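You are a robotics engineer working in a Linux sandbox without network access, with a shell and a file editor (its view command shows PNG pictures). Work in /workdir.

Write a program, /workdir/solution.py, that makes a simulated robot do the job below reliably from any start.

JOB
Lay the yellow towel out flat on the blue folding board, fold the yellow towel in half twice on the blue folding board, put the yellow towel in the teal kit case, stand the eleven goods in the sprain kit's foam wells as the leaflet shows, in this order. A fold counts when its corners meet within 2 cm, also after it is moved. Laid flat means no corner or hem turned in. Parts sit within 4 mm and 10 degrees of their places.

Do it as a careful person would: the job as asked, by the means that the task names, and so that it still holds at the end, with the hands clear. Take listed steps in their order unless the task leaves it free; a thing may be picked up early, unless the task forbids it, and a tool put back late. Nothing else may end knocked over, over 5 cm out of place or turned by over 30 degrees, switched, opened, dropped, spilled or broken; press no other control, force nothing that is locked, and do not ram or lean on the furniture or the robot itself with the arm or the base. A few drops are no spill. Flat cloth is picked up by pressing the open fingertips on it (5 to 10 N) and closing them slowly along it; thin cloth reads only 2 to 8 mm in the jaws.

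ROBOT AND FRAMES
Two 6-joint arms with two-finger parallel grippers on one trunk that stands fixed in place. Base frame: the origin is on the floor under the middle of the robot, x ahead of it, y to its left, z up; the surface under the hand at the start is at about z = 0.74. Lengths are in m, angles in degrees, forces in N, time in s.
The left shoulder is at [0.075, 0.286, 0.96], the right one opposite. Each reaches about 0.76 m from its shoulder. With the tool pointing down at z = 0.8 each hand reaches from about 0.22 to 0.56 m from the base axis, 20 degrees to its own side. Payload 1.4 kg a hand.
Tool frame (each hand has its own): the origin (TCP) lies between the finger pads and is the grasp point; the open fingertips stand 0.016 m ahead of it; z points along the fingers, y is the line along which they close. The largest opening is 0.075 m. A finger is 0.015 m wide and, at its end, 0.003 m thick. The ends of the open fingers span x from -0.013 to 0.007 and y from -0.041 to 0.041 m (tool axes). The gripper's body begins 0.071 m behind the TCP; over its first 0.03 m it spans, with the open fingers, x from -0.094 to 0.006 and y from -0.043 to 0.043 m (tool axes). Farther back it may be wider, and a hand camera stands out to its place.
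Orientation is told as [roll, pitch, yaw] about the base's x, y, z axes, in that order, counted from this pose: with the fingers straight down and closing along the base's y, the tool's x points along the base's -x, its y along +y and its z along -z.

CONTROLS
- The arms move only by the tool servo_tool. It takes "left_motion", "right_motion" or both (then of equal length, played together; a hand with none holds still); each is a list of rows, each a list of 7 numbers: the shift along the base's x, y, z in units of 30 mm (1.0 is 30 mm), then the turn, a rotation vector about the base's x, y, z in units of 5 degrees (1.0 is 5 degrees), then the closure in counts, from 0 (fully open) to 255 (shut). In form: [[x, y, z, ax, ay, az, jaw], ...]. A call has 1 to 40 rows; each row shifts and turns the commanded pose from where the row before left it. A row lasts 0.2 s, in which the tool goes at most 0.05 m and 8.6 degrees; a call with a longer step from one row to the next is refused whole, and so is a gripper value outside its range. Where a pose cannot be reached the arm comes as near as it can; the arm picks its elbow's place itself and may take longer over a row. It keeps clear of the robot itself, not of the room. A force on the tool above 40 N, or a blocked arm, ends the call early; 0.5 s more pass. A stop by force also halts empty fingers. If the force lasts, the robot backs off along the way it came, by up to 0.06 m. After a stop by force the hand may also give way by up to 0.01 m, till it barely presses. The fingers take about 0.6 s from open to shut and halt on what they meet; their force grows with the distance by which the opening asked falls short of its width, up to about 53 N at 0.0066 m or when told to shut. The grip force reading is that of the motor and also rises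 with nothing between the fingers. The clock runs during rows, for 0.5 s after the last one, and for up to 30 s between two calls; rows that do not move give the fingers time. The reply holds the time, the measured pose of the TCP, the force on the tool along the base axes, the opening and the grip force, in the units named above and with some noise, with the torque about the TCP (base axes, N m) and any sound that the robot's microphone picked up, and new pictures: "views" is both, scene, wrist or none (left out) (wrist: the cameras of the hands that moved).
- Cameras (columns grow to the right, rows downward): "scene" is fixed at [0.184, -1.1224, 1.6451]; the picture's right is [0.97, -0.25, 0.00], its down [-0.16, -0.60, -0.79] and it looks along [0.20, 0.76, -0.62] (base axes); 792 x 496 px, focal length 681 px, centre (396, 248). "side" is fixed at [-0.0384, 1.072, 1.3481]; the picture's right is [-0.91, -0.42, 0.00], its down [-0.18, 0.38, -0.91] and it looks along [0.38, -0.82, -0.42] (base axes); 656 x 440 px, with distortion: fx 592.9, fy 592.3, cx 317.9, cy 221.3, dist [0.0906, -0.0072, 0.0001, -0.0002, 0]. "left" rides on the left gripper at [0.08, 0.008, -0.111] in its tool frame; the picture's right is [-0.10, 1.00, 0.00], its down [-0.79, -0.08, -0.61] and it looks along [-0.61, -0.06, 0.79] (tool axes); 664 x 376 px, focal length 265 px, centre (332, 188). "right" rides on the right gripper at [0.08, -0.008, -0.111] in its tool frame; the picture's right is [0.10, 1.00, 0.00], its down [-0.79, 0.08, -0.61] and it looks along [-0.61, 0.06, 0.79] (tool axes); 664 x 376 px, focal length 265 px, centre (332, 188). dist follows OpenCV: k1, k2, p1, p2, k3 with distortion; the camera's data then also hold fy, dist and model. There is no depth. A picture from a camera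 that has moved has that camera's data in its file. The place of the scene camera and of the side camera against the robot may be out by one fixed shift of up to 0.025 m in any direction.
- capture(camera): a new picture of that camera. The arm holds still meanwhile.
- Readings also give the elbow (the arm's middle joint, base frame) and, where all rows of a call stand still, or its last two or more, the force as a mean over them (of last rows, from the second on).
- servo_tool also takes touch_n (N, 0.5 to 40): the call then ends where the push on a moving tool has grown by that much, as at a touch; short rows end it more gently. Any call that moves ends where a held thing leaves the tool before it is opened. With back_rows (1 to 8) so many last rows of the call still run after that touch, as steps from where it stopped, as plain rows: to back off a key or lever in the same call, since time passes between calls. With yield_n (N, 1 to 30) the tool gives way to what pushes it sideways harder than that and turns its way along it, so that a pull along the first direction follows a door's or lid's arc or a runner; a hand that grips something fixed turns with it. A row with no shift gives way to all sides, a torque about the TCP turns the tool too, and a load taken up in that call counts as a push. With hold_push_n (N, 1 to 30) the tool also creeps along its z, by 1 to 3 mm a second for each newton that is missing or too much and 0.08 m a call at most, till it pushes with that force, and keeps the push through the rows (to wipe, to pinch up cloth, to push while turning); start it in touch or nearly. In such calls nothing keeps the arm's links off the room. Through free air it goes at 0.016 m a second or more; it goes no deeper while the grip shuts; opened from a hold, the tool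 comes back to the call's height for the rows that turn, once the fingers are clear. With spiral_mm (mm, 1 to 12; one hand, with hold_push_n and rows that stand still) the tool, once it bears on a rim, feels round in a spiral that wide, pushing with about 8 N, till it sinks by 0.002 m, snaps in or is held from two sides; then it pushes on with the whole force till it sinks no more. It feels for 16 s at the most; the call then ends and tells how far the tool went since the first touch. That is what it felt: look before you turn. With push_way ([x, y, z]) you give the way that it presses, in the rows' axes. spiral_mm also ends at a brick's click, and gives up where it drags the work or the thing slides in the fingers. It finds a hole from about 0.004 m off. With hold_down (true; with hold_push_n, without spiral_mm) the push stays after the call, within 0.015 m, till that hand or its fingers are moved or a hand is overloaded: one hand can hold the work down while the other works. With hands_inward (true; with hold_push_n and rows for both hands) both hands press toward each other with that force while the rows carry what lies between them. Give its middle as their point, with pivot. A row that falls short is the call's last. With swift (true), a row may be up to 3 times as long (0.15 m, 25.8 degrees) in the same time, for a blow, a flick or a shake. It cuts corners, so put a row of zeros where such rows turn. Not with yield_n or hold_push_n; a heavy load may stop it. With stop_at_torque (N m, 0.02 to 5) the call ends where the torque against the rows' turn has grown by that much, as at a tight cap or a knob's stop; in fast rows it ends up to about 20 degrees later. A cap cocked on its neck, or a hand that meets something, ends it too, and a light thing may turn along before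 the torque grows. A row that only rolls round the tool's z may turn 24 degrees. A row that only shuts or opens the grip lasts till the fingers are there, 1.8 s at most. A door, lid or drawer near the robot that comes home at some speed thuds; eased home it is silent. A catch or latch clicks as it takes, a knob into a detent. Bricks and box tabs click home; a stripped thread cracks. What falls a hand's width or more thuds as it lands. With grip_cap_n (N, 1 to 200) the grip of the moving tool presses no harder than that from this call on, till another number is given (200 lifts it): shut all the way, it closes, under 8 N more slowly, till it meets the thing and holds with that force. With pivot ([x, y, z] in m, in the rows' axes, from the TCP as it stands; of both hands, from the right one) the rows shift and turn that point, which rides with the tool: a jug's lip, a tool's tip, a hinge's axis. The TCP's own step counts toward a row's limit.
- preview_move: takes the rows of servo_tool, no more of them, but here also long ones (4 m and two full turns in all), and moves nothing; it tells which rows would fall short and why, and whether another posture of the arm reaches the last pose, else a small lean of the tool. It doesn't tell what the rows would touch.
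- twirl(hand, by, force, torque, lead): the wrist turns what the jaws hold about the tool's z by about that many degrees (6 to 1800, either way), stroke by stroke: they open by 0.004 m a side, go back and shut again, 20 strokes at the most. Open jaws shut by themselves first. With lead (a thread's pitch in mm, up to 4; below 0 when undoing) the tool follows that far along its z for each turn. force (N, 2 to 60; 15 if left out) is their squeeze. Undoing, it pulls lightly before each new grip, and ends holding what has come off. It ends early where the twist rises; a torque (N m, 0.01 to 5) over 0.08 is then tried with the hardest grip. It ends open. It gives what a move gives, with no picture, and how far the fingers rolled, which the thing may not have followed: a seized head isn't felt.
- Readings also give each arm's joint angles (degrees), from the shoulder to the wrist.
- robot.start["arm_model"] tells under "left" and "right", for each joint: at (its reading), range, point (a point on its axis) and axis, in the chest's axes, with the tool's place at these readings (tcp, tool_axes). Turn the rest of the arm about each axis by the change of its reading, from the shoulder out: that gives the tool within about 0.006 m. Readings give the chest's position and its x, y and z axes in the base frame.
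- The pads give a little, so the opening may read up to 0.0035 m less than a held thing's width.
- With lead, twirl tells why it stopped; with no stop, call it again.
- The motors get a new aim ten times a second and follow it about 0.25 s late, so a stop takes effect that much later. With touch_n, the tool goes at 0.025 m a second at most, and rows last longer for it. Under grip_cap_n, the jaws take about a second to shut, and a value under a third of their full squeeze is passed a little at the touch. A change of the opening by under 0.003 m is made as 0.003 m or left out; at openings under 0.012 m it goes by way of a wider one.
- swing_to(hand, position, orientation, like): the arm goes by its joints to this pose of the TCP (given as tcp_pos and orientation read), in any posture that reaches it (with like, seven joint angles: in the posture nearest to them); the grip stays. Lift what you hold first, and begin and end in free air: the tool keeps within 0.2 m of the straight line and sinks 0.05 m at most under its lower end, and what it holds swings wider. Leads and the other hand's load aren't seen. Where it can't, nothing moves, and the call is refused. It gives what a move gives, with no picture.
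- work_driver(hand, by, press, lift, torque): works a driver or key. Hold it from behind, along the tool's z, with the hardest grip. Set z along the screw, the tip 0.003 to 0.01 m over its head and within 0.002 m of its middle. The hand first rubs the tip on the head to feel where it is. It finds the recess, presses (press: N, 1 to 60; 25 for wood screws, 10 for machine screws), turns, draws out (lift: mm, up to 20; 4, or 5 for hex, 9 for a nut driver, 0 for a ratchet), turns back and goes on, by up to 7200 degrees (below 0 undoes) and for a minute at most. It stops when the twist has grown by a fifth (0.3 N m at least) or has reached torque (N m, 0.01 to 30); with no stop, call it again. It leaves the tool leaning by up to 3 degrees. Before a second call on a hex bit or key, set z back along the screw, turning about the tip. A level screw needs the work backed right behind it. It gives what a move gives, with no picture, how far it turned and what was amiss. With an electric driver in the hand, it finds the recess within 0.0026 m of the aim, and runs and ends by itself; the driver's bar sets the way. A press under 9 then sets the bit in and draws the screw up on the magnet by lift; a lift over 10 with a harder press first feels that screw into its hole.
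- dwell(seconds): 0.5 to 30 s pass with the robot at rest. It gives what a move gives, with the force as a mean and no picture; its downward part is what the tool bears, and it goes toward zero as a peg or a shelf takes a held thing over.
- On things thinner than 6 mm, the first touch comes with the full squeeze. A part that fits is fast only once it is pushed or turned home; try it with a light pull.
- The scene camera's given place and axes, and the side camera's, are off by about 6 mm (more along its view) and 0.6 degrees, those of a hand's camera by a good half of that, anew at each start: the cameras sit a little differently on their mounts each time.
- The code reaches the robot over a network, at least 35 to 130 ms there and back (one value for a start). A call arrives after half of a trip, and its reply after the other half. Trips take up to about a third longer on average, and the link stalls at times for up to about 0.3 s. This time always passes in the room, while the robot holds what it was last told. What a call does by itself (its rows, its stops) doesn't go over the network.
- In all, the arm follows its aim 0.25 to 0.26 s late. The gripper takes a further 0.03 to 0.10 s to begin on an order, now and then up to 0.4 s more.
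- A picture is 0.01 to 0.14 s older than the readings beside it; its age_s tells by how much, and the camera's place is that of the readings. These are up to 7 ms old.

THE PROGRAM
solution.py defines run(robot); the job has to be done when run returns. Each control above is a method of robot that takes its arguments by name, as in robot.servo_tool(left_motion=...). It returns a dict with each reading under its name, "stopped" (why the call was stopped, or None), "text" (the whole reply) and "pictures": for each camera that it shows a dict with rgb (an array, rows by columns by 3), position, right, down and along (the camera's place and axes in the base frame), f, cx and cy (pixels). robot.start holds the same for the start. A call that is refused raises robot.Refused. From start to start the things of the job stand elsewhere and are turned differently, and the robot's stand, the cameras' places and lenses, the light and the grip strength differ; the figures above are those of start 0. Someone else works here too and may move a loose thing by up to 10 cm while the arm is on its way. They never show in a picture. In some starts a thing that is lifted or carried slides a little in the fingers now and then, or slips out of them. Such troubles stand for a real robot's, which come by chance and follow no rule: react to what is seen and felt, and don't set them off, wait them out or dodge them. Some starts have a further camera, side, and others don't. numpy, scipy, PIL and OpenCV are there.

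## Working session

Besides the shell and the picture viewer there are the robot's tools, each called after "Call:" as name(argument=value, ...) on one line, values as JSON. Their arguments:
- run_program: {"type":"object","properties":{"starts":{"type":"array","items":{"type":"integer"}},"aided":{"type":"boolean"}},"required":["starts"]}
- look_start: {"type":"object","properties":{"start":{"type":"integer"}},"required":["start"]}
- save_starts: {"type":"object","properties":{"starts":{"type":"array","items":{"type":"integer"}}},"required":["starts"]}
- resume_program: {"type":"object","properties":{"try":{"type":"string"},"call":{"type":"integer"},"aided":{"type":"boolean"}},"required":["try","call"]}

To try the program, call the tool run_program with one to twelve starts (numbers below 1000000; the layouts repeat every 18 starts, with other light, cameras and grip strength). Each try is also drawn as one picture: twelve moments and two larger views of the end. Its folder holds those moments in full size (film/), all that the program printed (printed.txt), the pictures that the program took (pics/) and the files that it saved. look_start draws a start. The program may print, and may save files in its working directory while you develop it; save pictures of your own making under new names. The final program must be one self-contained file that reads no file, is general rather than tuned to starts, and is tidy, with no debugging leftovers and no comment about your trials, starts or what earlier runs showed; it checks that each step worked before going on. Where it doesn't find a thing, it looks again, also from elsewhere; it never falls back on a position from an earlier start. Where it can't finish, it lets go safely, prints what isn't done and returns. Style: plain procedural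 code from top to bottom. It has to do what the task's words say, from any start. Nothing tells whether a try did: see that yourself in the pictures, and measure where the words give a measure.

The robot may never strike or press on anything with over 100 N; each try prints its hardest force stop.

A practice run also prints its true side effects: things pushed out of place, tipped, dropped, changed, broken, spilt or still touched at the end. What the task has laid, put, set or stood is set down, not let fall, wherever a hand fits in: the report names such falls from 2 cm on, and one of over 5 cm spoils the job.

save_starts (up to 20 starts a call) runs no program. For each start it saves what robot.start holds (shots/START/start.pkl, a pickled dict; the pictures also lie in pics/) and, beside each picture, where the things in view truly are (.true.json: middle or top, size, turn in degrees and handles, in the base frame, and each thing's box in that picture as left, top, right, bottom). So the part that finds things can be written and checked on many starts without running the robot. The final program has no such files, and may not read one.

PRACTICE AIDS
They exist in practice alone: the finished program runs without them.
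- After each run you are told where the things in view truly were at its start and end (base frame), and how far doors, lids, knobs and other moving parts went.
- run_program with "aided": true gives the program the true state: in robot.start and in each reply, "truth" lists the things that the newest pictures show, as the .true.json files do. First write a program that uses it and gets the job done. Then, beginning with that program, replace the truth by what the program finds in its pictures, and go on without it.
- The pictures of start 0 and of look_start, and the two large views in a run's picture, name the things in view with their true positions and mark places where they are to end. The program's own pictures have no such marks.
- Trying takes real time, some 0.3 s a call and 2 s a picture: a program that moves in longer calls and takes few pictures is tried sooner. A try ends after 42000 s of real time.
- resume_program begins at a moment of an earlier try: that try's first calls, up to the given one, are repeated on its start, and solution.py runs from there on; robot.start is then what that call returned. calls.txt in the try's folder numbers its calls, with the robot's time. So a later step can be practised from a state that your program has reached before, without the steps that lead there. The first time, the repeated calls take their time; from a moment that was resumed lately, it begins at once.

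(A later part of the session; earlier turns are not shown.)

Call:
run_program(starts=[2,3,6,7,10,11,12,13,14,15,16,17], aided=true)

```text
start 2: the program ran to its end; ended at 458 s after 184 calls; force stops 0; side effects: none; picture: runs/021_start2/film.png
truly, at the start (base frame, m): yellow towel middle [0.408, 0.326, 0.767], its own corners [[0.359, 0.409, 0.749], [0.38, 0.289, 0.749], [0.486, 0.227, 0.749], [0.434, 0.409, 0.749]], 35% lying open; blue folding board top [0.455, 0.35, 0.746], turned -90.0 degrees; teal kit case top [0.376, 0.015, 0.744], turned -95.0 degrees; teal kit case middle [0.439, 0.009, 0.752], turned -95.0 degrees; beige crepe bandage middle [0.456, -0.177, 0.765], turned 105.0 degrees; beige crepe bandage middle [0.367, -0.161, 0.765], turned -7.0 degrees; blue spray can middle [0.51, -0.264, 0.785], turned -132.0 degrees; green balm jar middle [0.635, -0.343, 0.76], turned 33.0 degrees; white strapping roll middle [0.593, -0.239, 0.752], turned 39.0 degrees; white strapping roll middle [0.457, -0.386, 0.752], turned 90.0 degrees; red plaster box middle [0.597, -0.166, 0.767], turned 72.0 degrees; pink saline vial middle [0.264, -0.191, 0.766], turned 137.0 degrees; pink saline vial middle [0.38, -0.24, 0.766], turned 103.0 degrees; pink saline vial middle [0.313, -0.164, 0.766], turned 104.0 degrees; pink saline vial middle [0.417, -0.301, 0.766], turned 24.0 degrees
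truly, at the end (base frame, m): yellow towel middle [0.507, 0.303, 0.755], its own corners [[0.626, 0.321, 0.752], [0.349, 0.404, 0.773], [0.586, 0.425, 0.749], [0.573, 0.149, 0.749]], 50% lying open; blue folding board top [0.455, 0.35, 0.746], turned -90.0 degrees; teal kit case top [0.376, 0.015, 0.744], turned -95.0 degrees; teal kit case middle [0.439, 0.009, 0.752], turned -95.0 degrees; beige crepe bandage middle [0.456, -0.177, 0.765], turned 105.0 degrees; beige crepe bandage middle [0.367, -0.161, 0.765], turned -7.0 degrees; blue spray can middle [0.51, -0.264, 0.785], turned -132.0 degrees; green balm jar middle [0.635, -0.343, 0.76], turned 33.0 degrees; white strapping roll middle [0.593, -0.239, 0.752], turned 39.0 degrees; white strapping roll middle [0.457, -0.386, 0.752], turned 90.0 degrees; red plaster box middle [0.597, -0.166, 0.767], turned 72.0 degrees; pink saline vial middle [0.264, -0.191, 0.766], turned 137.0 degrees; pink saline vial middle [0.38, -0.24, 0.766], turned 103.0 degrees; pink saline vial middle [0.313, -0.164, 0.766], turned 104.0 degrees; pink saline vial middle [0.417, -0.301, 0.766], turned 24.0 degrees; leaflet middle [0.765, 0.099, 0.873], turned -87.0 degrees
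   call 24 stopped: stopped in row 6 (right hand): the arm was blocked; the commanded pose is now the measured one
   call 89 stopped: stopped in row 7 (right hand): the arm was blocked; the commanded pose is now the measured one
   call 101 stopped: stopped in row 6 (left hand): the held thing left the tool; the commanded pose is now the measured one
   call 124 stopped: stopped in row 5 (left hand): the held thing left the tool; the commanded pose is now the measured one

start 3: the program ran to its end; ended at 454 s after 177 calls; force stops 0; side effects: none; picture: runs/021_start3/film.png
truly, at the start (base frame, m): yellow towel middle [0.337, 0.341, 0.763], its own corners [[0.314, 0.432, 0.749], [0.291, 0.312, 0.748], [0.392, 0.185, 0.749], [0.41, 0.408, 0.749]], 43% lying open; blue folding board top [0.355, 0.35, 0.746], turned -90.0 degrees; teal kit case top [0.257, 0.024, 0.744], turned -89.0 degrees; teal kit case middle [0.319, 0.025, 0.752], turned -89.0 degrees; beige crepe bandage middle [0.177, -0.277, 0.765], turned 18.0 degrees; beige crepe bandage middle [0.466, -0.339, 0.765], turned 82.0 degrees; blue spray can middle [0.368, -0.284, 0.785], turned -136.0 degrees; green balm jar middle [0.306, -0.375, 0.76], turned -137.0 degrees; white strapping roll middle [0.456, -0.27, 0.752], turned 60.0 degrees; white strapping roll middle [0.324, -0.145, 0.752], turned 154.0 degrees; red plaster box middle [0.433, -0.204, 0.767], turned -81.0 degrees; pink saline vial middle [0.319, -0.212, 0.766], turned 92.0 degrees; pink saline vial middle [0.515, -0.24, 0.766], turned 150.0 degrees; pink saline vial middle [0.556, -0.28, 0.766], turned -105.0 degrees; pink saline vial middle [0.399, -0.372, 0.766], turned -7.0 degrees
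truly, at the end (base frame, m): yellow towel middle [0.352, 0.363, 0.752], its own corners [[0.337, 0.563, 0.751], [0.484, 0.314, 0.762], [0.291, 0.164, 0.758], [0.46, 0.4, 0.749]], 58% lying open; blue folding board top [0.355, 0.35, 0.746], turned -90.0 degrees; teal kit case top [0.257, 0.024, 0.744], turned -89.0 degrees; teal kit case middle [0.319, 0.025, 0.752], turned -89.0 degrees; beige crepe bandage middle [0.177, -0.277, 0.765], turned 18.0 degrees; beige crepe bandage middle [0.466, -0.339, 0.765], turned 82.0 degrees; blue spray can middle [0.368, -0.284, 0.785], turned -136.0 degrees; green balm jar middle [0.306, -0.375, 0.76], turned -137.0 degrees; white strapping roll middle [0.456, -0.27, 0.752], turned 60.0 degrees; white strapping roll middle [0.324, -0.145, 0.752], turned 154.0 degrees; red plaster box middle [0.433, -0.204, 0.767], turned -81.0 degrees; pink saline vial middle [0.319, -0.212, 0.766], turned 92.0 degrees; pink saline vial middle [0.515, -0.24, 0.766], turned 150.0 degrees; pink saline vial middle [0.556, -0.28, 0.766], turned -105.0 degrees; pink saline vial middle [0.399, -0.372, 0.766], turned -7.0 degrees
   call 139 stopped: stopped in row 5 (left hand): the held thing left the tool; the commanded pose is now the measured one

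start 6: the program ran to its end; ended at 473 s after 202 calls; force stops 0; side effects: none; picture: runs/021_start6/film.png
truly, at the start (base frame, m): yellow towel middle [0.496, 0.319, 0.767], its own corners [[0.468, 0.394, 0.749], [0.47, 0.284, 0.749], [0.556, 0.2, 0.796], [0.539, 0.406, 0.749]], 37% lying open; blue folding board top [0.455, 0.3, 0.746], turned -90.0 degrees; teal kit case top [0.424, -0.032, 0.744], turned -90.0 degrees; teal kit case middle [0.487, -0.032, 0.752], turned -90.0 degrees; beige crepe bandage middle [0.486, -0.387, 0.765], turned 67.0 degrees; beige crepe bandage middle [0.61, -0.195, 0.765], turned -18.0 degrees; blue spray can middle [0.571, -0.401, 0.785], turned -25.0 degrees; green balm jar middle [0.379, -0.392, 0.76], turned 169.0 degrees; white strapping roll middle [0.435, -0.207, 0.752], turned -123.0 degrees; white strapping roll middle [0.338, -0.23, 0.752], turned -73.0 degrees; red plaster box middle [0.603, -0.313, 0.767], turned 149.0 degrees; pink saline vial middle [0.314, -0.359, 0.766], turned 30.0 degrees; pink saline vial middle [0.506, -0.25, 0.766], turned -140.0 degrees; pink saline vial middle [0.53, -0.301, 0.766], turned -74.0 degrees; pink saline vial middle [0.427, -0.281, 0.766], turned 111.0 degrees
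truly, at the end (base frame, m): yellow towel middle [0.445, 0.246, 0.749], its own corners [[0.304, 0.106, 0.749], [0.592, 0.111, 0.749], [0.59, 0.376, 0.749], [0.294, 0.383, 0.749]], 100% lying open; blue folding board top [0.455, 0.3, 0.746], turned -90.0 degrees; teal kit case top [0.424, -0.032, 0.744], turned -90.0 degrees; teal kit case middle [0.487, -0.032, 0.752], turned -90.0 degrees; beige crepe bandage middle [0.486, -0.387, 0.765], turned 67.0 degrees; beige crepe bandage middle [0.61, -0.195, 0.765], turned -18.0 degrees; blue spray can middle [0.571, -0.401, 0.785], turned -25.0 degrees; green balm jar middle [0.379, -0.392, 0.76], turned 169.0 degrees; white strapping roll middle [0.435, -0.207, 0.752], turned -123.0 degrees; white strapping roll middle [0.338, -0.23, 0.752], turned -73.0 degrees; red plaster box middle [0.603, -0.313, 0.767], turned 149.0 degrees; pink saline vial middle [0.314, -0.359, 0.766], turned 30.0 degrees; pink saline vial middle [0.506, -0.25, 0.766], turned -140.0 degrees; pink saline vial middle [0.53, -0.301, 0.766], turned -74.0 degrees; pink saline vial middle [0.427, -0.281, 0.766], turned 111.0 degrees
   call 80 stopped: stopped in row 4 (right hand): the held thing left the tool; the commanded pose is now the measured one

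start 7: the program ran to its end; ended at 421 s after 177 calls; force stops 0; side effects: none; picture: runs/021_start7/film.png
truly, at the start (base frame, m): yellow towel middle [0.38, 0.325, 0.766], its own corners [[0.336, 0.399, 0.749], [0.36, 0.285, 0.748], [0.507, 0.227, 0.749], [0.407, 0.406, 0.749]], 41% lying open; blue folding board top [0.355, 0.35, 0.746], turned -90.0 degrees; teal kit case top [0.284, 0.028, 0.744], turned -90.0 degrees; teal kit case middle [0.347, 0.028, 0.752], turned -90.0 degrees; beige crepe bandage middle [0.25, -0.212, 0.765], turned -116.0 degrees; beige crepe bandage middle [0.402, -0.32, 0.765], turned -118.0 degrees; blue spray can middle [0.465, -0.296, 0.785], turned 175.0 degrees; green balm jar middle [0.314, -0.315, 0.76], turned 150.0 degrees; white strapping roll middle [0.436, -0.15, 0.752], turned 137.0 degrees; white strapping roll middle [0.214, -0.31, 0.752], turned -73.0 degrees; red plaster box middle [0.566, -0.17, 0.767], turned 71.0 degrees; pink saline vial middle [0.294, -0.134, 0.766], turned 149.0 degrees; pink saline vial middle [0.59, -0.059, 0.766], turned -1.0 degrees; pink saline vial middle [0.511, -0.291, 0.766], turned 131.0 degrees; pink saline vial middle [0.512, -0.169, 0.766], turned -13.0 degrees
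truly, at the end (base frame, m): yellow towel middle [0.403, 0.295, 0.751], its own corners [[0.246, 0.422, 0.749], [0.542, 0.424, 0.749], [0.543, 0.169, 0.766], [0.288, 0.148, 0.749]], 89% lying open; blue folding board top [0.355, 0.35, 0.746], turned -90.0 degrees; teal kit case top [0.284, 0.028, 0.744], turned -90.0 degrees; teal kit case middle [0.347, 0.028, 0.752], turned -90.0 degrees; beige crepe bandage middle [0.25, -0.212, 0.765], turned -116.0 degrees; beige crepe bandage middle [0.402, -0.32, 0.765], turned -118.0 degrees; blue spray can middle [0.465, -0.296, 0.785], turned 175.0 degrees; green balm jar middle [0.314, -0.315, 0.76], turned 150.0 degrees; white strapping roll middle [0.436, -0.15, 0.752], turned 137.0 degrees; white strapping roll middle [0.214, -0.31, 0.752], turned -73.0 degrees; red plaster box middle [0.566, -0.17, 0.767], turned 71.0 degrees; pink saline vial middle [0.294, -0.134, 0.766], turned 149.0 degrees; pink saline vial middle [0.59, -0.059, 0.766], turned -1.0 degrees; pink saline vial middle [0.511, -0.291, 0.766], turned 131.0 degrees; pink saline vial middle [0.512, -0.169, 0.766], turned -13.0 degrees
   call 104 stopped: stopped in row 13 (left hand): the held thing left the tool; the commanded pose is now the measured one
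   call 144 stopped: stopped in row 5 (left hand): the held thing left the tool; the commanded pose is now the measured one

start 10: the program ran to its end; ended at 407 s after 169 calls; force stops 0; side effects: none; picture: runs/021_start10/film.png
truly, at the start (base frame, m): yellow towel middle [0.434, 0.375, 0.764], its own corners [[0.446, 0.458, 0.749], [0.378, 0.359, 0.748], [0.427, 0.231, 0.765], [0.513, 0.412, 0.75]], 40% lying open; blue folding board top [0.455, 0.35, 0.746], turned -90.0 degrees; teal kit case top [0.391, 0.009, 0.744], turned -92.0 degrees; teal kit case middle [0.453, 0.007, 0.752], turned -92.0 degrees; beige crepe bandage middle [0.329, -0.176, 0.765], turned -111.0 degrees; beige crepe bandage middle [0.737, -0.314, 0.765], turned -101.0 degrees; blue spray can middle [0.495, -0.386, 0.785], turned 24.0 degrees; green balm jar middle [0.537, -0.314, 0.76], turned -156.0 degrees; white strapping roll middle [0.42, -0.219, 0.752], turned -122.0 degrees; white strapping roll middle [0.343, -0.346, 0.752], turned 118.0 degrees; red plaster box middle [0.573, -0.155, 0.767], turned -109.0 degrees; pink saline vial middle [0.486, -0.174, 0.766], turned -161.0 degrees; pink saline vial middle [0.58, -0.253, 0.766], turned -77.0 degrees; pink saline vial middle [0.398, -0.281, 0.766], turned -13.0 degrees; pink saline vial middle [0.597, -0.301, 0.766], turned 36.0 degrees
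truly, at the end (base frame, m): yellow towel middle [0.436, 0.271, 0.753], its own corners [[0.556, 0.171, 0.752], [0.362, 0.212, 0.749], [0.309, 0.42, 0.753], [0.598, 0.357, 0.749]], 78% lying open; blue folding board top [0.455, 0.35, 0.746], turned -90.0 degrees; teal kit case top [0.391, 0.009, 0.744], turned -92.0 degrees; teal kit case middle [0.453, 0.007, 0.752], turned -92.0 degrees; beige crepe bandage middle [0.329, -0.176, 0.765], turned -111.0 degrees; beige crepe bandage middle [0.737, -0.314, 0.765], turned -101.0 degrees; blue spray can middle [0.495, -0.386, 0.785], turned 24.0 degrees; green balm jar middle [0.537, -0.314, 0.76], turned -156.0 degrees; white strapping roll middle [0.42, -0.219, 0.752], turned -122.0 degrees; white strapping roll middle [0.343, -0.346, 0.752], turned 118.0 degrees; red plaster box middle [0.573, -0.155, 0.767], turned -109.0 degrees; pink saline vial middle [0.486, -0.174, 0.766], turned -161.0 degrees; pink saline vial middle [0.58, -0.253, 0.766], turned -77.0 degrees; pink saline vial middle [0.398, -0.281, 0.766], turned -13.0 degrees; pink saline vial middle [0.597, -0.301, 0.766], turned 36.0 degrees
   call 97 stopped: stopped in row 7 (right hand): the held thing left the tool; the commanded pose is now the measured one

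start 11: the program ran to its end; ended at 332 s after 141 calls; force stops 0; side effects: none; picture: runs/021_start11/film.png
truly, at the start (base frame, m): yellow towel middle [0.378, 0.362, 0.763], its own corners [[0.383, 0.45, 0.749], [0.322, 0.344, 0.748], [0.375, 0.213, 0.773], [0.442, 0.389, 0.749]], 41% lying open; blue folding board top [0.355, 0.3, 0.746], turned -90.0 degrees; teal kit case top [0.261, -0.03, 0.744], turned -92.0 degrees; teal kit case middle [0.324, -0.032, 0.752], turned -92.0 degrees; beige crepe bandage middle [0.218, -0.318, 0.765], turned 152.0 degrees; beige crepe bandage middle [0.558, -0.207, 0.765], turned -103.0 degrees; blue spray can middle [0.54, -0.282, 0.785], turned -133.0 degrees; green balm jar middle [0.22, -0.401, 0.76], turned -111.0 degrees; white strapping roll middle [0.323, -0.216, 0.752], turned 178.0 degrees; white strapping roll middle [0.356, -0.347, 0.752], turned 10.0 degrees; red plaster box middle [0.404, -0.249, 0.767], turned 78.0 degrees; pink saline vial middle [0.274, -0.325, 0.766], turned 89.0 degrees; pink saline vial middle [0.556, -0.356, 0.766], turned -94.0 degrees; pink saline vial middle [0.424, -0.206, 0.766], turned 92.0 degrees; pink saline vial middle [0.482, -0.22, 0.766], turned 152.0 degrees
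truly, at the end (base frame, m): yellow towel middle [0.26, -0.015, 0.76], its own corners [[0.324, 0.058, 0.761], [0.329, 0.041, 0.782], [0.324, 0.04, 0.747], [0.322, 0.054, 0.755]], 25% lying open; blue folding board top [0.355, 0.3, 0.746], turned -90.0 degrees; teal kit case top [0.261, -0.03, 0.744], turned -92.0 degrees; teal kit case middle [0.324, -0.032, 0.752], turned -92.0 degrees; beige crepe bandage middle [0.218, -0.318, 0.765], turned 152.0 degrees; beige crepe bandage middle [0.558, -0.207, 0.765], turned -103.0 degrees; blue spray can middle [0.54, -0.282, 0.785], turned -133.0 degrees; green balm jar middle [0.22, -0.401, 0.76], turned -111.0 degrees; white strapping roll middle [0.323, -0.216, 0.752], turned 178.0 degrees; white strapping roll middle [0.356, -0.347, 0.752], turned 10.0 degrees; red plaster box middle [0.404, -0.249, 0.767], turned 78.0 degrees; pink saline vial middle [0.274, -0.325, 0.766], turned 89.0 degrees; pink saline vial middle [0.556, -0.356, 0.766], turned -94.0 degrees; pink saline vial middle [0.424, -0.206, 0.766], turned 92.0 degrees; pink saline vial middle [0.482, -0.22, 0.766], turned 152.0 degrees; leaflet middle [0.73, 0.003, 0.873], turned -91.0 degrees

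start 12: the program ran to its end; ended at 320 s after 128 calls; force stops 0; side effects: none; picture: runs/021_start12/film.png
truly, at the start (base frame, m): yellow towel middle [0.428, 0.218, 0.764], its own corners [[0.422, 0.302, 0.749], [0.379, 0.187, 0.749], [0.433, 0.085, 0.76], [0.487, 0.279, 0.749]], 34% lying open; blue folding board top [0.405, 0.25, 0.746], turned -90.0 degrees; teal kit case top [0.353, -0.082, 0.744], turned -95.0 degrees; teal kit case middle [0.415, -0.088, 0.752], turned -95.0 degrees; beige crepe bandage middle [0.273, -0.335, 0.765], turned -30.0 degrees; beige crepe bandage middle [0.363, -0.347, 0.765], turned 2.0 degrees; blue spray can middle [0.586, -0.354, 0.785], turned 73.0 degrees; green balm jar middle [0.376, -0.271, 0.76], turned -166.0 degrees; white strapping roll middle [0.415, -0.428, 0.752], turned 14.0 degrees; white strapping roll middle [0.439, -0.279, 0.752], turned -84.0 degrees; red plaster box middle [0.281, -0.455, 0.767], turned 29.0 degrees; pink saline vial middle [0.497, -0.301, 0.766], turned 160.0 degrees; pink saline vial middle [0.64, -0.319, 0.766], turned 159.0 degrees; pink saline vial middle [0.27, -0.277, 0.766], turned 96.0 degrees; pink saline vial middle [0.49, -0.256, 0.766], turned -85.0 degrees
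truly, at the end (base frame, m): yellow towel middle [0.357, -0.08, 0.758], its own corners [[0.411, 0.002, 0.75], [0.417, 0.002, 0.755], [0.419, -0.012, 0.767], [0.413, -0.007, 0.747]], 26% lying open; blue folding board top [0.405, 0.25, 0.746], turned -90.0 degrees; teal kit case top [0.353, -0.082, 0.744], turned -95.0 degrees; teal kit case middle [0.415, -0.088, 0.752], turned -95.0 degrees; beige crepe bandage middle [0.273, -0.335, 0.765], turned -30.0 degrees; beige crepe bandage middle [0.363, -0.347, 0.765], turned 2.0 degrees; blue spray can middle [0.586, -0.354, 0.785], turned 73.0 degrees; green balm jar middle [0.376, -0.271, 0.76], turned -166.0 degrees; white strapping roll middle [0.415, -0.428, 0.752], turned 14.0 degrees; white strapping roll middle [0.439, -0.279, 0.752], turned -84.0 degrees; red plaster box middle [0.281, -0.455, 0.767], turned 29.0 degrees; pink saline vial middle [0.497, -0.301, 0.766], turned 160.0 degrees; pink saline vial middle [0.64, -0.319, 0.766], turned 159.0 degrees; pink saline vial middle [0.27, -0.277, 0.766], turned 96.0 degrees; pink saline vial middle [0.49, -0.256, 0.766], turned -85.0 degrees; leaflet middle [0.748, -0.023, 0.873], turned -81.0 degrees

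start 13: the program ran to its end; ended at 691 s after 583 calls; force stops 0; side effects: none; picture: runs/021_start13/film.png
truly, at the start (base frame, m): yellow towel middle [0.4, 0.268, 0.766], its own corners [[0.416, 0.35, 0.749], [0.349, 0.249, 0.748], [0.385, 0.146, 0.749], [0.476, 0.313, 0.75]], 37% lying open; blue folding board top [0.455, 0.25, 0.746], turned -90.0 degrees; teal kit case top [0.381, -0.102, 0.744], turned -87.0 degrees; teal kit case middle [0.443, -0.098, 0.752], turned -87.0 degrees; beige crepe bandage middle [0.428, -0.355, 0.765], turned 169.0 degrees; beige crepe bandage middle [0.336, -0.297, 0.765], turned -94.0 degrees; blue spray can middle [0.56, -0.351, 0.785], turned -151.0 degrees; green balm jar middle [0.295, -0.361, 0.76], turned -105.0 degrees; white strapping roll middle [0.42, -0.268, 0.752], turned -110.0 degrees; white strapping roll middle [0.518, -0.463, 0.752], turned -44.0 degrees; red plaster box middle [0.773, -0.393, 0.767], turned -15.0 degrees; pink saline vial middle [0.548, -0.252, 0.766], turned -74.0 degrees; pink saline vial middle [0.411, -0.426, 0.766], turned 146.0 degrees; pink saline vial middle [0.64, -0.323, 0.766], turned 37.0 degrees; pink saline vial middle [0.476, -0.298, 0.766], turned -127.0 degrees
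truly, at the end (base frame, m): yellow towel middle [0.385, -0.098, 0.761], its own corners [[0.428, -0.017, 0.754], [0.425, -0.025, 0.767], [0.446, -0.038, 0.747], [0.44, -0.021, 0.751]], 25% lying open; blue folding board top [0.455, 0.25, 0.746], turned -90.0 degrees; teal kit case top [0.381, -0.102, 0.744], turned -87.0 degrees; teal kit case middle [0.443, -0.098, 0.752], turned -87.0 degrees; beige crepe bandage middle [0.428, -0.355, 0.765], turned 169.0 degrees; beige crepe bandage middle [0.336, -0.297, 0.765], turned -94.0 degrees; blue spray can middle [0.56, -0.351, 0.785], turned -151.0 degrees; green balm jar middle [0.295, -0.361, 0.76], turned -105.0 degrees; white strapping roll middle [0.42, -0.268, 0.752], turned -110.0 degrees; white strapping roll middle [0.518, -0.463, 0.752], turned -44.0 degrees; red plaster box middle [0.773, -0.393, 0.767], turned -15.0 degrees; pink saline vial middle [0.548, -0.252, 0.766], turned -74.0 degrees; pink saline vial middle [0.411, -0.426, 0.766], turned 146.0 degrees; pink saline vial middle [0.64, -0.323, 0.766], turned 37.0 degrees; pink saline vial middle [0.476, -0.298, 0.766], turned -127.0 degrees

start 14: the program ran to its end; ended at 342 s after 150 calls; force stops 0; side effects: none; picture: runs/021_start14/film.png
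truly, at the start (base frame, m): yellow towel middle [0.513, 0.331, 0.762], its own corners [[0.508, 0.418, 0.749], [0.456, 0.305, 0.749], [0.606, 0.186, 0.749], [0.596, 0.384, 0.749]], 47% lying open; blue folding board top [0.455, 0.3, 0.746], turned -90.0 degrees; teal kit case top [0.396, -0.038, 0.744], turned -100.0 degrees; teal kit case middle [0.458, -0.049, 0.752], turned -100.0 degrees; beige crepe bandage middle [0.277, -0.23, 0.765], turned -90.0 degrees; beige crepe bandage middle [0.544, -0.308, 0.765], turned 160.0 degrees; blue spray can middle [0.62, -0.284, 0.785], turned -47.0 degrees; green balm jar middle [0.439, -0.439, 0.76], turned 28.0 degrees; white strapping roll middle [0.468, -0.23, 0.752], turned -80.0 degrees; white strapping roll middle [0.325, -0.32, 0.752], turned -125.0 degrees; red plaster box middle [0.531, -0.378, 0.767], turned 97.0 degrees; pink saline vial middle [0.553, -0.232, 0.766], turned 160.0 degrees; pink saline vial middle [0.364, -0.221, 0.766], turned -22.0 degrees; pink saline vial middle [0.415, -0.216, 0.766], turned -179.0 degrees; pink saline vial middle [0.476, -0.292, 0.766], turned 101.0 degrees
truly, at the end (base frame, m): yellow towel middle [0.403, -0.037, 0.76], its own corners [[0.465, 0.046, 0.755], [0.46, 0.039, 0.751], [0.46, 0.034, 0.747], [0.461, 0.032, 0.765]], 25% lying open; blue folding board top [0.455, 0.3, 0.746], turned -90.0 degrees; teal kit case top [0.396, -0.038, 0.744], turned -100.0 degrees; teal kit case middle [0.458, -0.049, 0.752], turned -100.0 degrees; beige crepe bandage middle [0.277, -0.23, 0.765], turned -90.0 degrees; beige crepe bandage middle [0.544, -0.308, 0.765], turned 160.0 degrees; blue spray can middle [0.62, -0.284, 0.785], turned -47.0 degrees; green balm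 jar middle [0.439, -0.439, 0.76], turned 28.0 degrees; white strapping roll middle [0.468, -0.23, 0.752], turned -80.0 degrees; white strapping roll middle [0.325, -0.32, 0.752], turned -125.0 degrees; red plaster box middle [0.531, -0.378, 0.767], turned 97.0 degrees; pink saline vial middle [0.553, -0.232, 0.766], turned 160.0 degrees; pink saline vial middle [0.364, -0.221, 0.766], turned -22.0 degrees; pink saline vial middle [0.415, -0.216, 0.766], turned -179.0 degrees; pink saline vial middle [0.476, -0.292, 0.766], turned 101.0 degrees; leaflet middle [0.807, -0.037, 0.873], turned -93.0 degrees

start 15: the program ran to its end; ended at 357 s after 155 calls; force stops 0; side effects: none; picture: runs/021_start15/film.png
truly, at the start (base frame, m): yellow towel middle [0.308, 0.282, 0.765], its own corners [[0.291, 0.38, 0.749], [0.263, 0.255, 0.749], [0.355, 0.172, 0.763], [0.352, 0.377, 0.749]], 36% lying open; blue folding board top [0.355, 0.3, 0.746], turned -90.0 degrees; teal kit case top [0.306, -0.038, 0.744], turned -89.0 degrees; teal kit case middle [0.369, -0.037, 0.752], turned -89.0 degrees; beige crepe bandage middle [0.45, -0.248, 0.765], turned 81.0 degrees; beige crepe bandage middle [0.236, -0.427, 0.765], turned 3.0 degrees; blue spray can middle [0.673, -0.307, 0.785], turned 80.0 degrees; green balm jar middle [0.31, -0.366, 0.76], turned 15.0 degrees; white strapping roll middle [0.593, -0.328, 0.752], turned -39.0 degrees; white strapping roll middle [0.31, -0.287, 0.752], turned 47.0 degrees; red plaster box middle [0.568, -0.234, 0.767], turned -89.0 degrees; pink saline vial middle [0.398, -0.203, 0.766], turned -97.0 degrees; pink saline vial middle [0.467, -0.367, 0.766], turned 115.0 degrees; pink saline vial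 middle [0.373, -0.437, 0.766], turned 175.0 degrees; pink saline vial middle [0.187, -0.257, 0.766], turned -180.0 degrees; leaflet middle [0.694, 0.048, 0.873], turned -82.0 degrees
truly, at the end (base frame, m): yellow towel middle [0.311, -0.026, 0.757], its own corners [[0.365, 0.044, 0.769], [0.369, 0.047, 0.747], [0.368, 0.055, 0.752], [0.364, 0.06, 0.755]], 26% lying open; blue folding board top [0.355, 0.3, 0.746], turned -90.0 degrees; teal kit case top [0.306, -0.038, 0.744], turned -89.0 degrees; teal kit case middle [0.369, -0.037, 0.752], turned -89.0 degrees; beige crepe bandage middle [0.45, -0.248, 0.765], turned 81.0 degrees; beige crepe bandage middle [0.236, -0.427, 0.765], turned 3.0 degrees; blue spray can middle [0.673, -0.307, 0.785], turned 80.0 degrees; green balm jar middle [0.31, -0.366, 0.76], turned 15.0 degrees; white strapping roll middle [0.593, -0.328, 0.752], turned -39.0 degrees; white strapping roll middle [0.31, -0.287, 0.752], turned 47.0 degrees; red plaster box middle [0.568, -0.234, 0.767], turned -89.0 degrees; pink saline vial middle [0.398, -0.203, 0.766], turned -97.0 degrees; pink saline vial middle [0.467, -0.367, 0.766], turned 115.0 degrees; pink saline vial middle [0.373, -0.437, 0.766], turned 175.0 degrees; pink saline vial middle [0.187, -0.257, 0.766], turned -180.0 degrees; leaflet middle [0.694, 0.048, 0.873], turned -82.0 degrees

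start 16: the program ran to its end; ended at 348 s after 150 calls; force stops 0; side effects: none; picture: runs/021_start16/film.png
truly, at the start (base frame, m): yellow towel middle [0.397, 0.237, 0.763], its own corners [[0.407, 0.323, 0.749], [0.342, 0.221, 0.749], [0.408, 0.085, 0.749], [0.474, 0.287, 0.75]], 42% lying open; blue folding board top [0.405, 0.25, 0.746], turned -90.0 degrees; teal kit case top [0.325, -0.089, 0.744], turned -92.0 degrees; teal kit case middle [0.388, -0.091, 0.752], turned -92.0 degrees; beige crepe bandage middle [0.426, -0.268, 0.765], turned -81.0 degrees; beige crepe bandage middle [0.485, -0.353, 0.765], turned -47.0 degrees; blue spray can middle [0.642, -0.359, 0.785], turned 17.0 degrees; green balm jar middle [0.577, -0.416, 0.76], turned 86.0 degrees; white strapping roll middle [0.413, -0.35, 0.752], turned -8.0 degrees; white strapping roll middle [0.289, -0.347, 0.752], turned 167.0 degrees; red plaster box middle [0.545, -0.248, 0.767], turned -96.0 degrees; pink saline vial middle [0.282, -0.282, 0.766], turned -154.0 degrees; pink saline vial middle [0.616, -0.149, 0.766], turned 131.0 degrees; pink saline vial middle [0.349, -0.273, 0.766], turned 45.0 degrees; pink saline vial middle [0.617, -0.281, 0.766], turned 70.0 degrees
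truly, at the end (base frame, m): yellow towel middle [0.33, -0.079, 0.761], its own corners [[0.399, -0.029, 0.791], [0.397, -0.022, 0.76], [0.397, -0.027, 0.751], [0.399, -0.045, 0.747]], 23% lying open; blue folding board top [0.405, 0.25, 0.746], turned -90.0 degrees; teal kit case top [0.325, -0.089, 0.744], turned -92.0 degrees; teal kit case middle [0.388, -0.091, 0.752], turned -92.0 degrees; beige crepe bandage middle [0.426, -0.268, 0.765], turned -81.0 degrees; beige crepe bandage middle [0.485, -0.353, 0.765], turned -47.0 degrees; blue spray can middle [0.642, -0.359, 0.785], turned 17.0 degrees; green balm jar middle [0.577, -0.416, 0.76], turned 86.0 degrees; white strapping roll middle [0.413, -0.35, 0.752], turned -8.0 degrees; white strapping roll middle [0.289, -0.347, 0.752], turned 167.0 degrees; red plaster box middle [0.545, -0.248, 0.767], turned -96.0 degrees; pink saline vial middle [0.282, -0.282, 0.766], turned -154.0 degrees; pink saline vial middle [0.616, -0.149, 0.766], turned 131.0 degrees; pink saline vial middle [0.349, -0.273, 0.766], turned 45.0 degrees; pink saline vial middle [0.617, -0.281, 0.766], turned 70.0 degrees; leaflet middle [0.767, -0.073, 0.873], turned -94.0 degrees

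start 17: the program ran to its end; ended at 317 s after 146 calls; force stops 0; side effects: none; picture: runs/021_start17/film.png
truly, at the start (base frame, m): yellow towel middle [0.34, 0.33, 0.766], its own corners [[0.332, 0.404, 0.749], [0.307, 0.3, 0.749], [0.39, 0.175, 0.749], [0.413, 0.412, 0.75]], 38% lying open; blue folding board top [0.405, 0.35, 0.746], turned -90.0 degrees; teal kit case top [0.341, -0.005, 0.744], turned -89.0 degrees; teal kit case middle [0.404, -0.004, 0.752], turned -89.0 degrees; beige crepe bandage middle [0.228, -0.195, 0.765], turned 74.0 degrees; beige crepe bandage middle [0.303, -0.193, 0.765], turned -131.0 degrees; blue spray can middle [0.564, -0.184, 0.785], turned 8.0 degrees; green balm jar middle [0.534, -0.273, 0.76], turned 87.0 degrees; white strapping roll middle [0.671, -0.23, 0.752], turned -92.0 degrees; white strapping roll middle [0.422, -0.177, 0.752], turned -133.0 degrees; red plaster box middle [0.428, -0.256, 0.767], turned 80.0 degrees; pink saline vial middle [0.313, -0.285, 0.766], turned -39.0 degrees; pink saline vial middle [0.593, -0.305, 0.766], turned 1.0 degrees; pink saline vial middle [0.613, -0.059, 0.766], turned 134.0 degrees; pink saline vial middle [0.353, -0.295, 0.766], turned -141.0 degrees
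truly, at the end (base frame, m): yellow towel middle [0.349, 0.0, 0.762], its own corners [[0.403, 0.043, 0.747], [0.397, 0.047, 0.747], [0.421, 0.06, 0.752], [0.406, 0.069, 0.757]], 23% lying open; blue folding board top [0.405, 0.35, 0.746], turned -90.0 degrees; teal kit case top [0.341, -0.005, 0.744], turned -89.0 degrees; teal kit case middle [0.404, -0.004, 0.752], turned -89.0 degrees; beige crepe bandage middle [0.228, -0.195, 0.765], turned 74.0 degrees; beige crepe bandage middle [0.303, -0.193, 0.765], turned -131.0 degrees; blue spray can middle [0.564, -0.184, 0.785], turned 8.0 degrees; green balm jar middle [0.534, -0.273, 0.76], turned 87.0 degrees; white strapping roll middle [0.671, -0.23, 0.752], turned -92.0 degrees; white strapping roll middle [0.422, -0.177, 0.752], turned -133.0 degrees; red plaster box middle [0.428, -0.256, 0.767], turned 80.0 degrees; pink saline vial middle [0.313, -0.285, 0.766], turned -39.0 degrees; pink saline vial middle [0.593, -0.305, 0.766], turned 1.0 degrees; pink saline vial middle [0.613, -0.059, 0.766], turned 134.0 degrees; pink saline vial middle [0.353, -0.295, 0.766], turned -141.0 degrees; leaflet middle [0.76, 0.056, 0.873], turned -96.0 degrees
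```

```bash
cd /workdir; for s in 2 3 6 7 10 11; do echo "== $s"; python3 - <<EOF
import re
t=open('runs/021_start$s/dev.txt').read()
t=re.sub(r'array|np\.float64|[\(\)\',]','',t);t=re.sub(r'(?<=\d)\.(?!\d)','',t);t=re.sub(r' +',' ',t);t=re.sub(r'snapshot \d+\n','',t)
t=t.split('Traceback')[0]
print('\n'.join(l.replace('\n',' | ')[:520] for l in t.split('\n\n')))
EOF
done
```

```text
== 2
 | [L1 m1 c5 t9 r0 sp0.34/0.35 v11] | close l 3.4 t7 | held l 3.4 d[ 44 103]
[tail m2 c18 t43 r6 sp0.48/0.45 v11] | close r 3.7 t50 | MISSED the arm was stopped stopped in row 6 right hand: the arm was blocked; the commanded pose [] [0.0028 0.0037]
[L1 m3 c33 t76 r10 sp0.46/0.46 v111] | close l 3.1 t7 | held l 2.8 d[72 76]
[tail m4 c44 t106 r15 sp0.22/0.4 v1] | MISSED the cloth is out of reach [] [0.0019 0.075]
[L1 m5 c51 t121 r16 sp0.39/0.4 v11] | close l 7.1 t7 | held l 6.8 d[ 47 155]
[tail m6 c62 t155 r23 sp0.21/0.46 v1] | MISSED the cloth is out of reach [] [0.0062 0.075]
[L1 m7 c69 t170 r24 sp0.51/0.52 v11] | close l 3.7 t7 | held l 3.7 d[105 109]
[tail m8 c80 t203 r29 sp0.28/0.52 v1] | close r 0.0 t47 | close r 2.2 t47 | MISSED the arm was stopped stopped in row 7 right hand: the arm was blocked; the commanded pose [] [0.0037 0.0022]
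[L1 m9 c96 t241 r34 sp0.52/0.52 v11] | close l 4.0 t7 | held l 3.7 d[34 58]
[tail m10 c112 t278 r41 sp0.41/0.37 v111] | MISSED the towel hangs too short [] [0.0037 0.0747]
[L1 m11 c119 t293 r42 sp0.37/0.37 v11] | close l 4.0 t7 | held l 4.0 d[ 22 107]
[tail m12 c141 t339 r53 sp0.39/0.35 v111111] | MISSED the towel hangs too short [] [0.0034 0.0747]
[L1 m13 c148 t354 r54 sp0.37/0.37 v11] | close l 7.1 t7 | held l 7.1 d[17 72]
[tail m14 c161 t389 r62 sp0.36/0.45 v11] | close r 4.7 t47 | held r 4.3 d[ 47 119]
[apex m15 c172 t419 r68 sp0.40/0.49 v1] | close l 4.0 t9 | held l 3.7 d[ 13 115] | 
== 3
 | [L1 m1 c5 t10 r0 sp0.42/0.43 v10] | close l 7.0 t7 | held l 6.8 d[61 68]
[tail m2 c24 t52 r11 sp0.49/0.44 v11111] | close r 5.2 t50 | held r 3.1 d[27 44] | MISSED the arm was stopped ["out of reach approached as far as the arm can: row 4 row 4: the arm would meet the robots body; short by 0.005 m and 0.0 degrees"] [0.0065 0.0029]
[L1 m3 c42 t100 r20 sp0.42/0.42 v101] | close l 7.8 t7 | held l 3.1 d[37 85]
[tail m4 c53 t131 r25 sp0.47/0.45 v1] | close r 4.4 t37 | held r 4.4 d[ 20 140]
[apex m5 c65 t161 r29 sp0.44/0.59 v1] | close l 3.9 t9 | held l 3.9 d[ 11 231]
[L1 m6 c83 t202 r35 sp0.86/0.85 v11] | close r 3.9 t18 l 6.5 t9 | held r 3.6 d[ 24 224] l 2.6 d[ 22 233]
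[L1 m7 c103 t257 r41 sp1.00/0.99 v101] | close l 2.1 t10 | held l 2.1 d[ 56 198]
[tail m8 c116 t288 r46 sp0.61/0.6 v11] | close r 6.0 t28 | held r 2.6 d[ 8 200] | MISSED the arm was stopped ["out of reach approached as far as the arm can: row 1 row 1: the arm would meet the robots body; short by 0.008 m and 1.0 degrees"] [0.0021 0.0026]
[L1 m9 c134 t339 r55 sp0.56/0.58 v011] | close l 4.2 t4 | held l 2.9 d[ 23 241]
[tail m10 c148 t375 r62 sp0.59/0.58 v11] | MISSED the cloth is out of reach [] [0.0026 0.0749]
[L1 m11 c155 t390 r63 sp0.57/0.59 v11] | close l 2.3 t7 | held l 2.3 d[ 69 156]
[tail m12 c166 t417 r68 sp0.49/0.47 v1] | close r 8.6 t37 | held r 8.3 d[ 12 117] | MISSED the arm was stopped ["out of reach approached as far as the arm can: row 40 row 40: the arm would meet the robots body; short by 0.011 m and 1.0 degrees"] [0.0021 0.0086] | 
== 6
 | [L1 m1 c4 t6 r0 sp0.39/0.37 v11] | close l 7.1 t7 | held l 6.7 d[41 85]
[tail m2 c25 t47 r10 sp0.54/0.5 v111111] | close r 3.6 t50 | held r 3.4 d[ 9 91]
[apex m3 c36 t73 r15 sp0.42/0.49 v1] | close l 3.8 t6 | held l 3.6 d[ 14 140]
[L1 m4 c54 t116 r21 sp0.78/0.79 v11] | close l 5.3 t27 | held l 5.0 d[ 18 212]
[tail m5 c75 t161 r28 sp0.50/0.47 v111110] | close r 2.9 t20 | held r 2.9 d[28 95]
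[apex m6 c88 t190 r33 sp0.44/0.49 v1] | close l 5.0 t9 | held l 4.8 d[ 12 184]
[L1 m7 c112 t244 r40 sp0.82/0.82 v111111] | close l 3.4 t17 | held l 3.4 d[ 58 187]
[tail m8 c133 t283 r46 sp0.55/0.52 v111111] | close r 4.2 t33 | held r 3.8 d[ 17 144]
[apex m9 c145 t311 r54 sp0.42/0.5 v1] | close l 5.3 t6 | held l 4.8 d[15 64]
[L1 m10 c163 t367 r64 sp0.97/0.97 v111] | close l 3.6 t7 | held l 3.6 d[ 62 201]
[tail m11 c174 t397 r69 sp0.42/0.73 v1] | close r 3.8 t30 | held r 3.8 d[28 87]
[apex m12 c188 t436 r76 sp0.67/0.65 v11] | close l 7.1 t6 | held l 4.4 d[ 3 94] | 
== 7
 | [L1 m1 c5 t9 r0 sp0.39/0.41 v11] | close l 4.0 t7 | held l 4.0 d[39 97]
[tail m2 c20 t40 r7 sp0.37/0.4 v110] | MISSED the cloth is out of reach ["out of reach approached as far as the arm can: row 3 row 3: the arm would meet the robots body; short by 0.011 m and 0.0 degrees"] [0.0036 0.0389]
[L1 m3 c33 t69 r10 sp0.40/0.4 v010] | close l 7.9 t7 | held l 7.6 d[57 75]
[tail m4 c46 t105 r16 sp0.46/0.43 v11] | close r 6.1 t50 | held r 3.6 d[ 21 128] | MISSED the arm was stopped ["out of reach approached as far as the arm can: row 7 row 7: the arm would meet the robots body; short by 0.004 m and 1.0 degrees"] [0.0068 0.0032]
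[L1 m5 c66 t152 r24 sp0.44/0.46 v101] | close l 4.0 t7 | held l 4.0 d[ 9 99]
[tail m6 c77 t182 r28 sp0.37/0.55 v1] | close r 3.6 t37 | held r 3.6 d[ 20 134] | MISSED the arm was stopped ["out of reach approached as far as the arm can: row 39 row 39: the arm would meet the robots body; short by 0.004 m and 1.0 degrees"] [0.004 0.0036]
[L1 m7 c96 t223 r34 sp0.55/0.57 v101] | close l 2.5 t2 | held l 2.2 d[55 64] | MISSED the towel slipped stopped in row 13 left hand: the held thing left the tool; the comma [] [0.0 0.0745]
[L1 m8 c108 t244 r37 sp0.23/0.23 v11] | close l 0.0 t7 | close l 5.4 t7 | held l 5.4 d[24 74]
[tail m9 c122 t283 r43 sp0.30/0.44 v1] | close r 5.0 t33 | held r 4.7 d[12 99] | MISSED the arm was stopped ["out of reach approached as far as the arm can: row 38 row 38: the arm would meet the robots body; short by 0.004 m and 1.0 degrees"] [0.0043 0.0047]
[L1 m10 c139 t325 r51 sp0.50/0.51 v111] | close l 4.7 t7 | held l 4.3 d[ 26 149]
[tail m11 c153 t357 r58 sp0.51/0.47 v11] | close r 7.9 t30 | held r 7.9 d[ 24 135]
[apex m12 c165 t386 r65 sp0.41/0.52 v1] | close l 3.6 t8 | held l 3.6 d[14 44] | 
== 10
 | [L1 m1 c5 t10 r0 sp0.39/0.4 v11] | close l 6.4 t7 | held l 4.8 d[62 75]
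[tail m2 c16 t41 r8 sp0.06/0.3 v1] | MISSED the towel hangs too short [] [0.0042 0.075]
[L1 m3 c23 t56 r9 sp0.30/0.31 v11] | close l 8.3 t7 | held l 8.2 d[25 59]
[tail m4 c34 t88 r15 sp0.03/0.25 v1] | MISSED the towel hangs too short [] [0.0072 0.075]
[L1 m5 c41 t101 r16 sp0.36/0.36 v11] | close l 8.5 t7 | held l 8.3 d[45 65]
[tail m6 c52 t133 r22 sp0.03/0.32 v1] | MISSED the towel hangs too short [] [0.0077 0.075]
[L1 m7 c57 t143 r23 sp0.37/0.38 v1] | close l 3.6 t7 | held l 3.6 d[44 63]
[tail m8 c72 t176 r29 sp0.32/0.3 v111] | MISSED the towel hangs too short [] [0.0034 0.075]
[L1 m9 c79 t190 r30 sp0.30/0.31 v11] | close l 4.7 t7 | held l 4.6 d[10 76]
[tail m10 c92 t220 r35 sp0.49/0.43 v11] | close r 3.0 t45 | held r 3.0 d[28 94]
[apex m11 c105 t249 r41 sp0.37/0.49 v1] | close l 2.6 t6 | held l 2.6 d[22 68]
[L1 m12 c121 t298 r49 sp0.72/0.74 v11] | close l 3.8 t7 | held l 3.8 d[55 75]
[tail m13 c142 t337 r58 sp0.62/0.6 v111111] | close r 3.8 t40 | held r 3.7 d[ 18 150]
[apex m14 c155 t368 r65 sp0.54/0.54 v11] | close l 4.6 t23 | held l 4.0 d[ 18 130] | 
== 11
 | [L1 m1 c7 t12 r0 sp0.39/0.41 v111] | close l 7.5 t7 | held l 4.6 d[54 61]
[tail m2 c20 t46 r8 sp0.46/0.53 v11] | close r 6.6 t37 | held r 3.6 d[19 74] | MISSED the arm was stopped ["out of reach approached as far as the arm can: row 38 row 38: the arm would meet the robots body; short by 0.004 m and 0.0 degrees"] [0.0046 0.0036]
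[L1 m3 c37 t91 r15 sp0.69/0.69 v111] | close r 7.0 t9 l 0.0 t6 | close l 0.0 t6 | close l 0.0 t6 | MISSED the fingers closed on nothing [] [0.0 0.0069]
[L1 m4 c58 t144 r22 sp0.70/0.7 v11] | close r 7.2 t9 l 6.7 t6 | held r 6.0 d[ 18 225] l 3.3 d[ 16 132]
[L1 m5 c76 t197 r29 sp0.99/1.0 v11] | close r 5.4 t9 l 5.3 t8 | held r 5.3 d[ 16 249] l 5.3 d[ 14 252] | flip 1 [r [241 129] [32 9] [531 120] l [245 400] [ 25 -18] [533 392]] | end [r [491 138 758] [523 118] l [496 378 759] [521 395]] [[488 128 12] [523 116 3] [522 392 3] [495 393 15]]
[L2 m6 c97 t244 r34 sp0.50/0.5 v11] [ 7 277] [[517 122 23] [521 116 3] [523 392 3] [524 393 24]] [0.279 0.148] | close l 7.2 t10 | held l 6.5 d[61 61] | flip 2 [l [517 119] [-55 56] [527 398]] | end [l [479 328 767] [536 381]] [[537 309 32] [533 303 26] [536 379 3] [537 380 21]]
[L4 m7 c118 t281 r40 sp0.25/0.27 v11] [ 5 15] [[542 380 18] [542 365 26] [537 373 3] [541 375 11]] [0.14 0.151] | close l 14.3 t14 | held l 12.2 d[29 33]
[bay m8 c139 t330 r49 sp0.23/0.25 v11] [ 5 18] [[324 58 15] [329 41 36] [324 40 1] [322 54 9]] [0.146 0.139] | DONE | 
```

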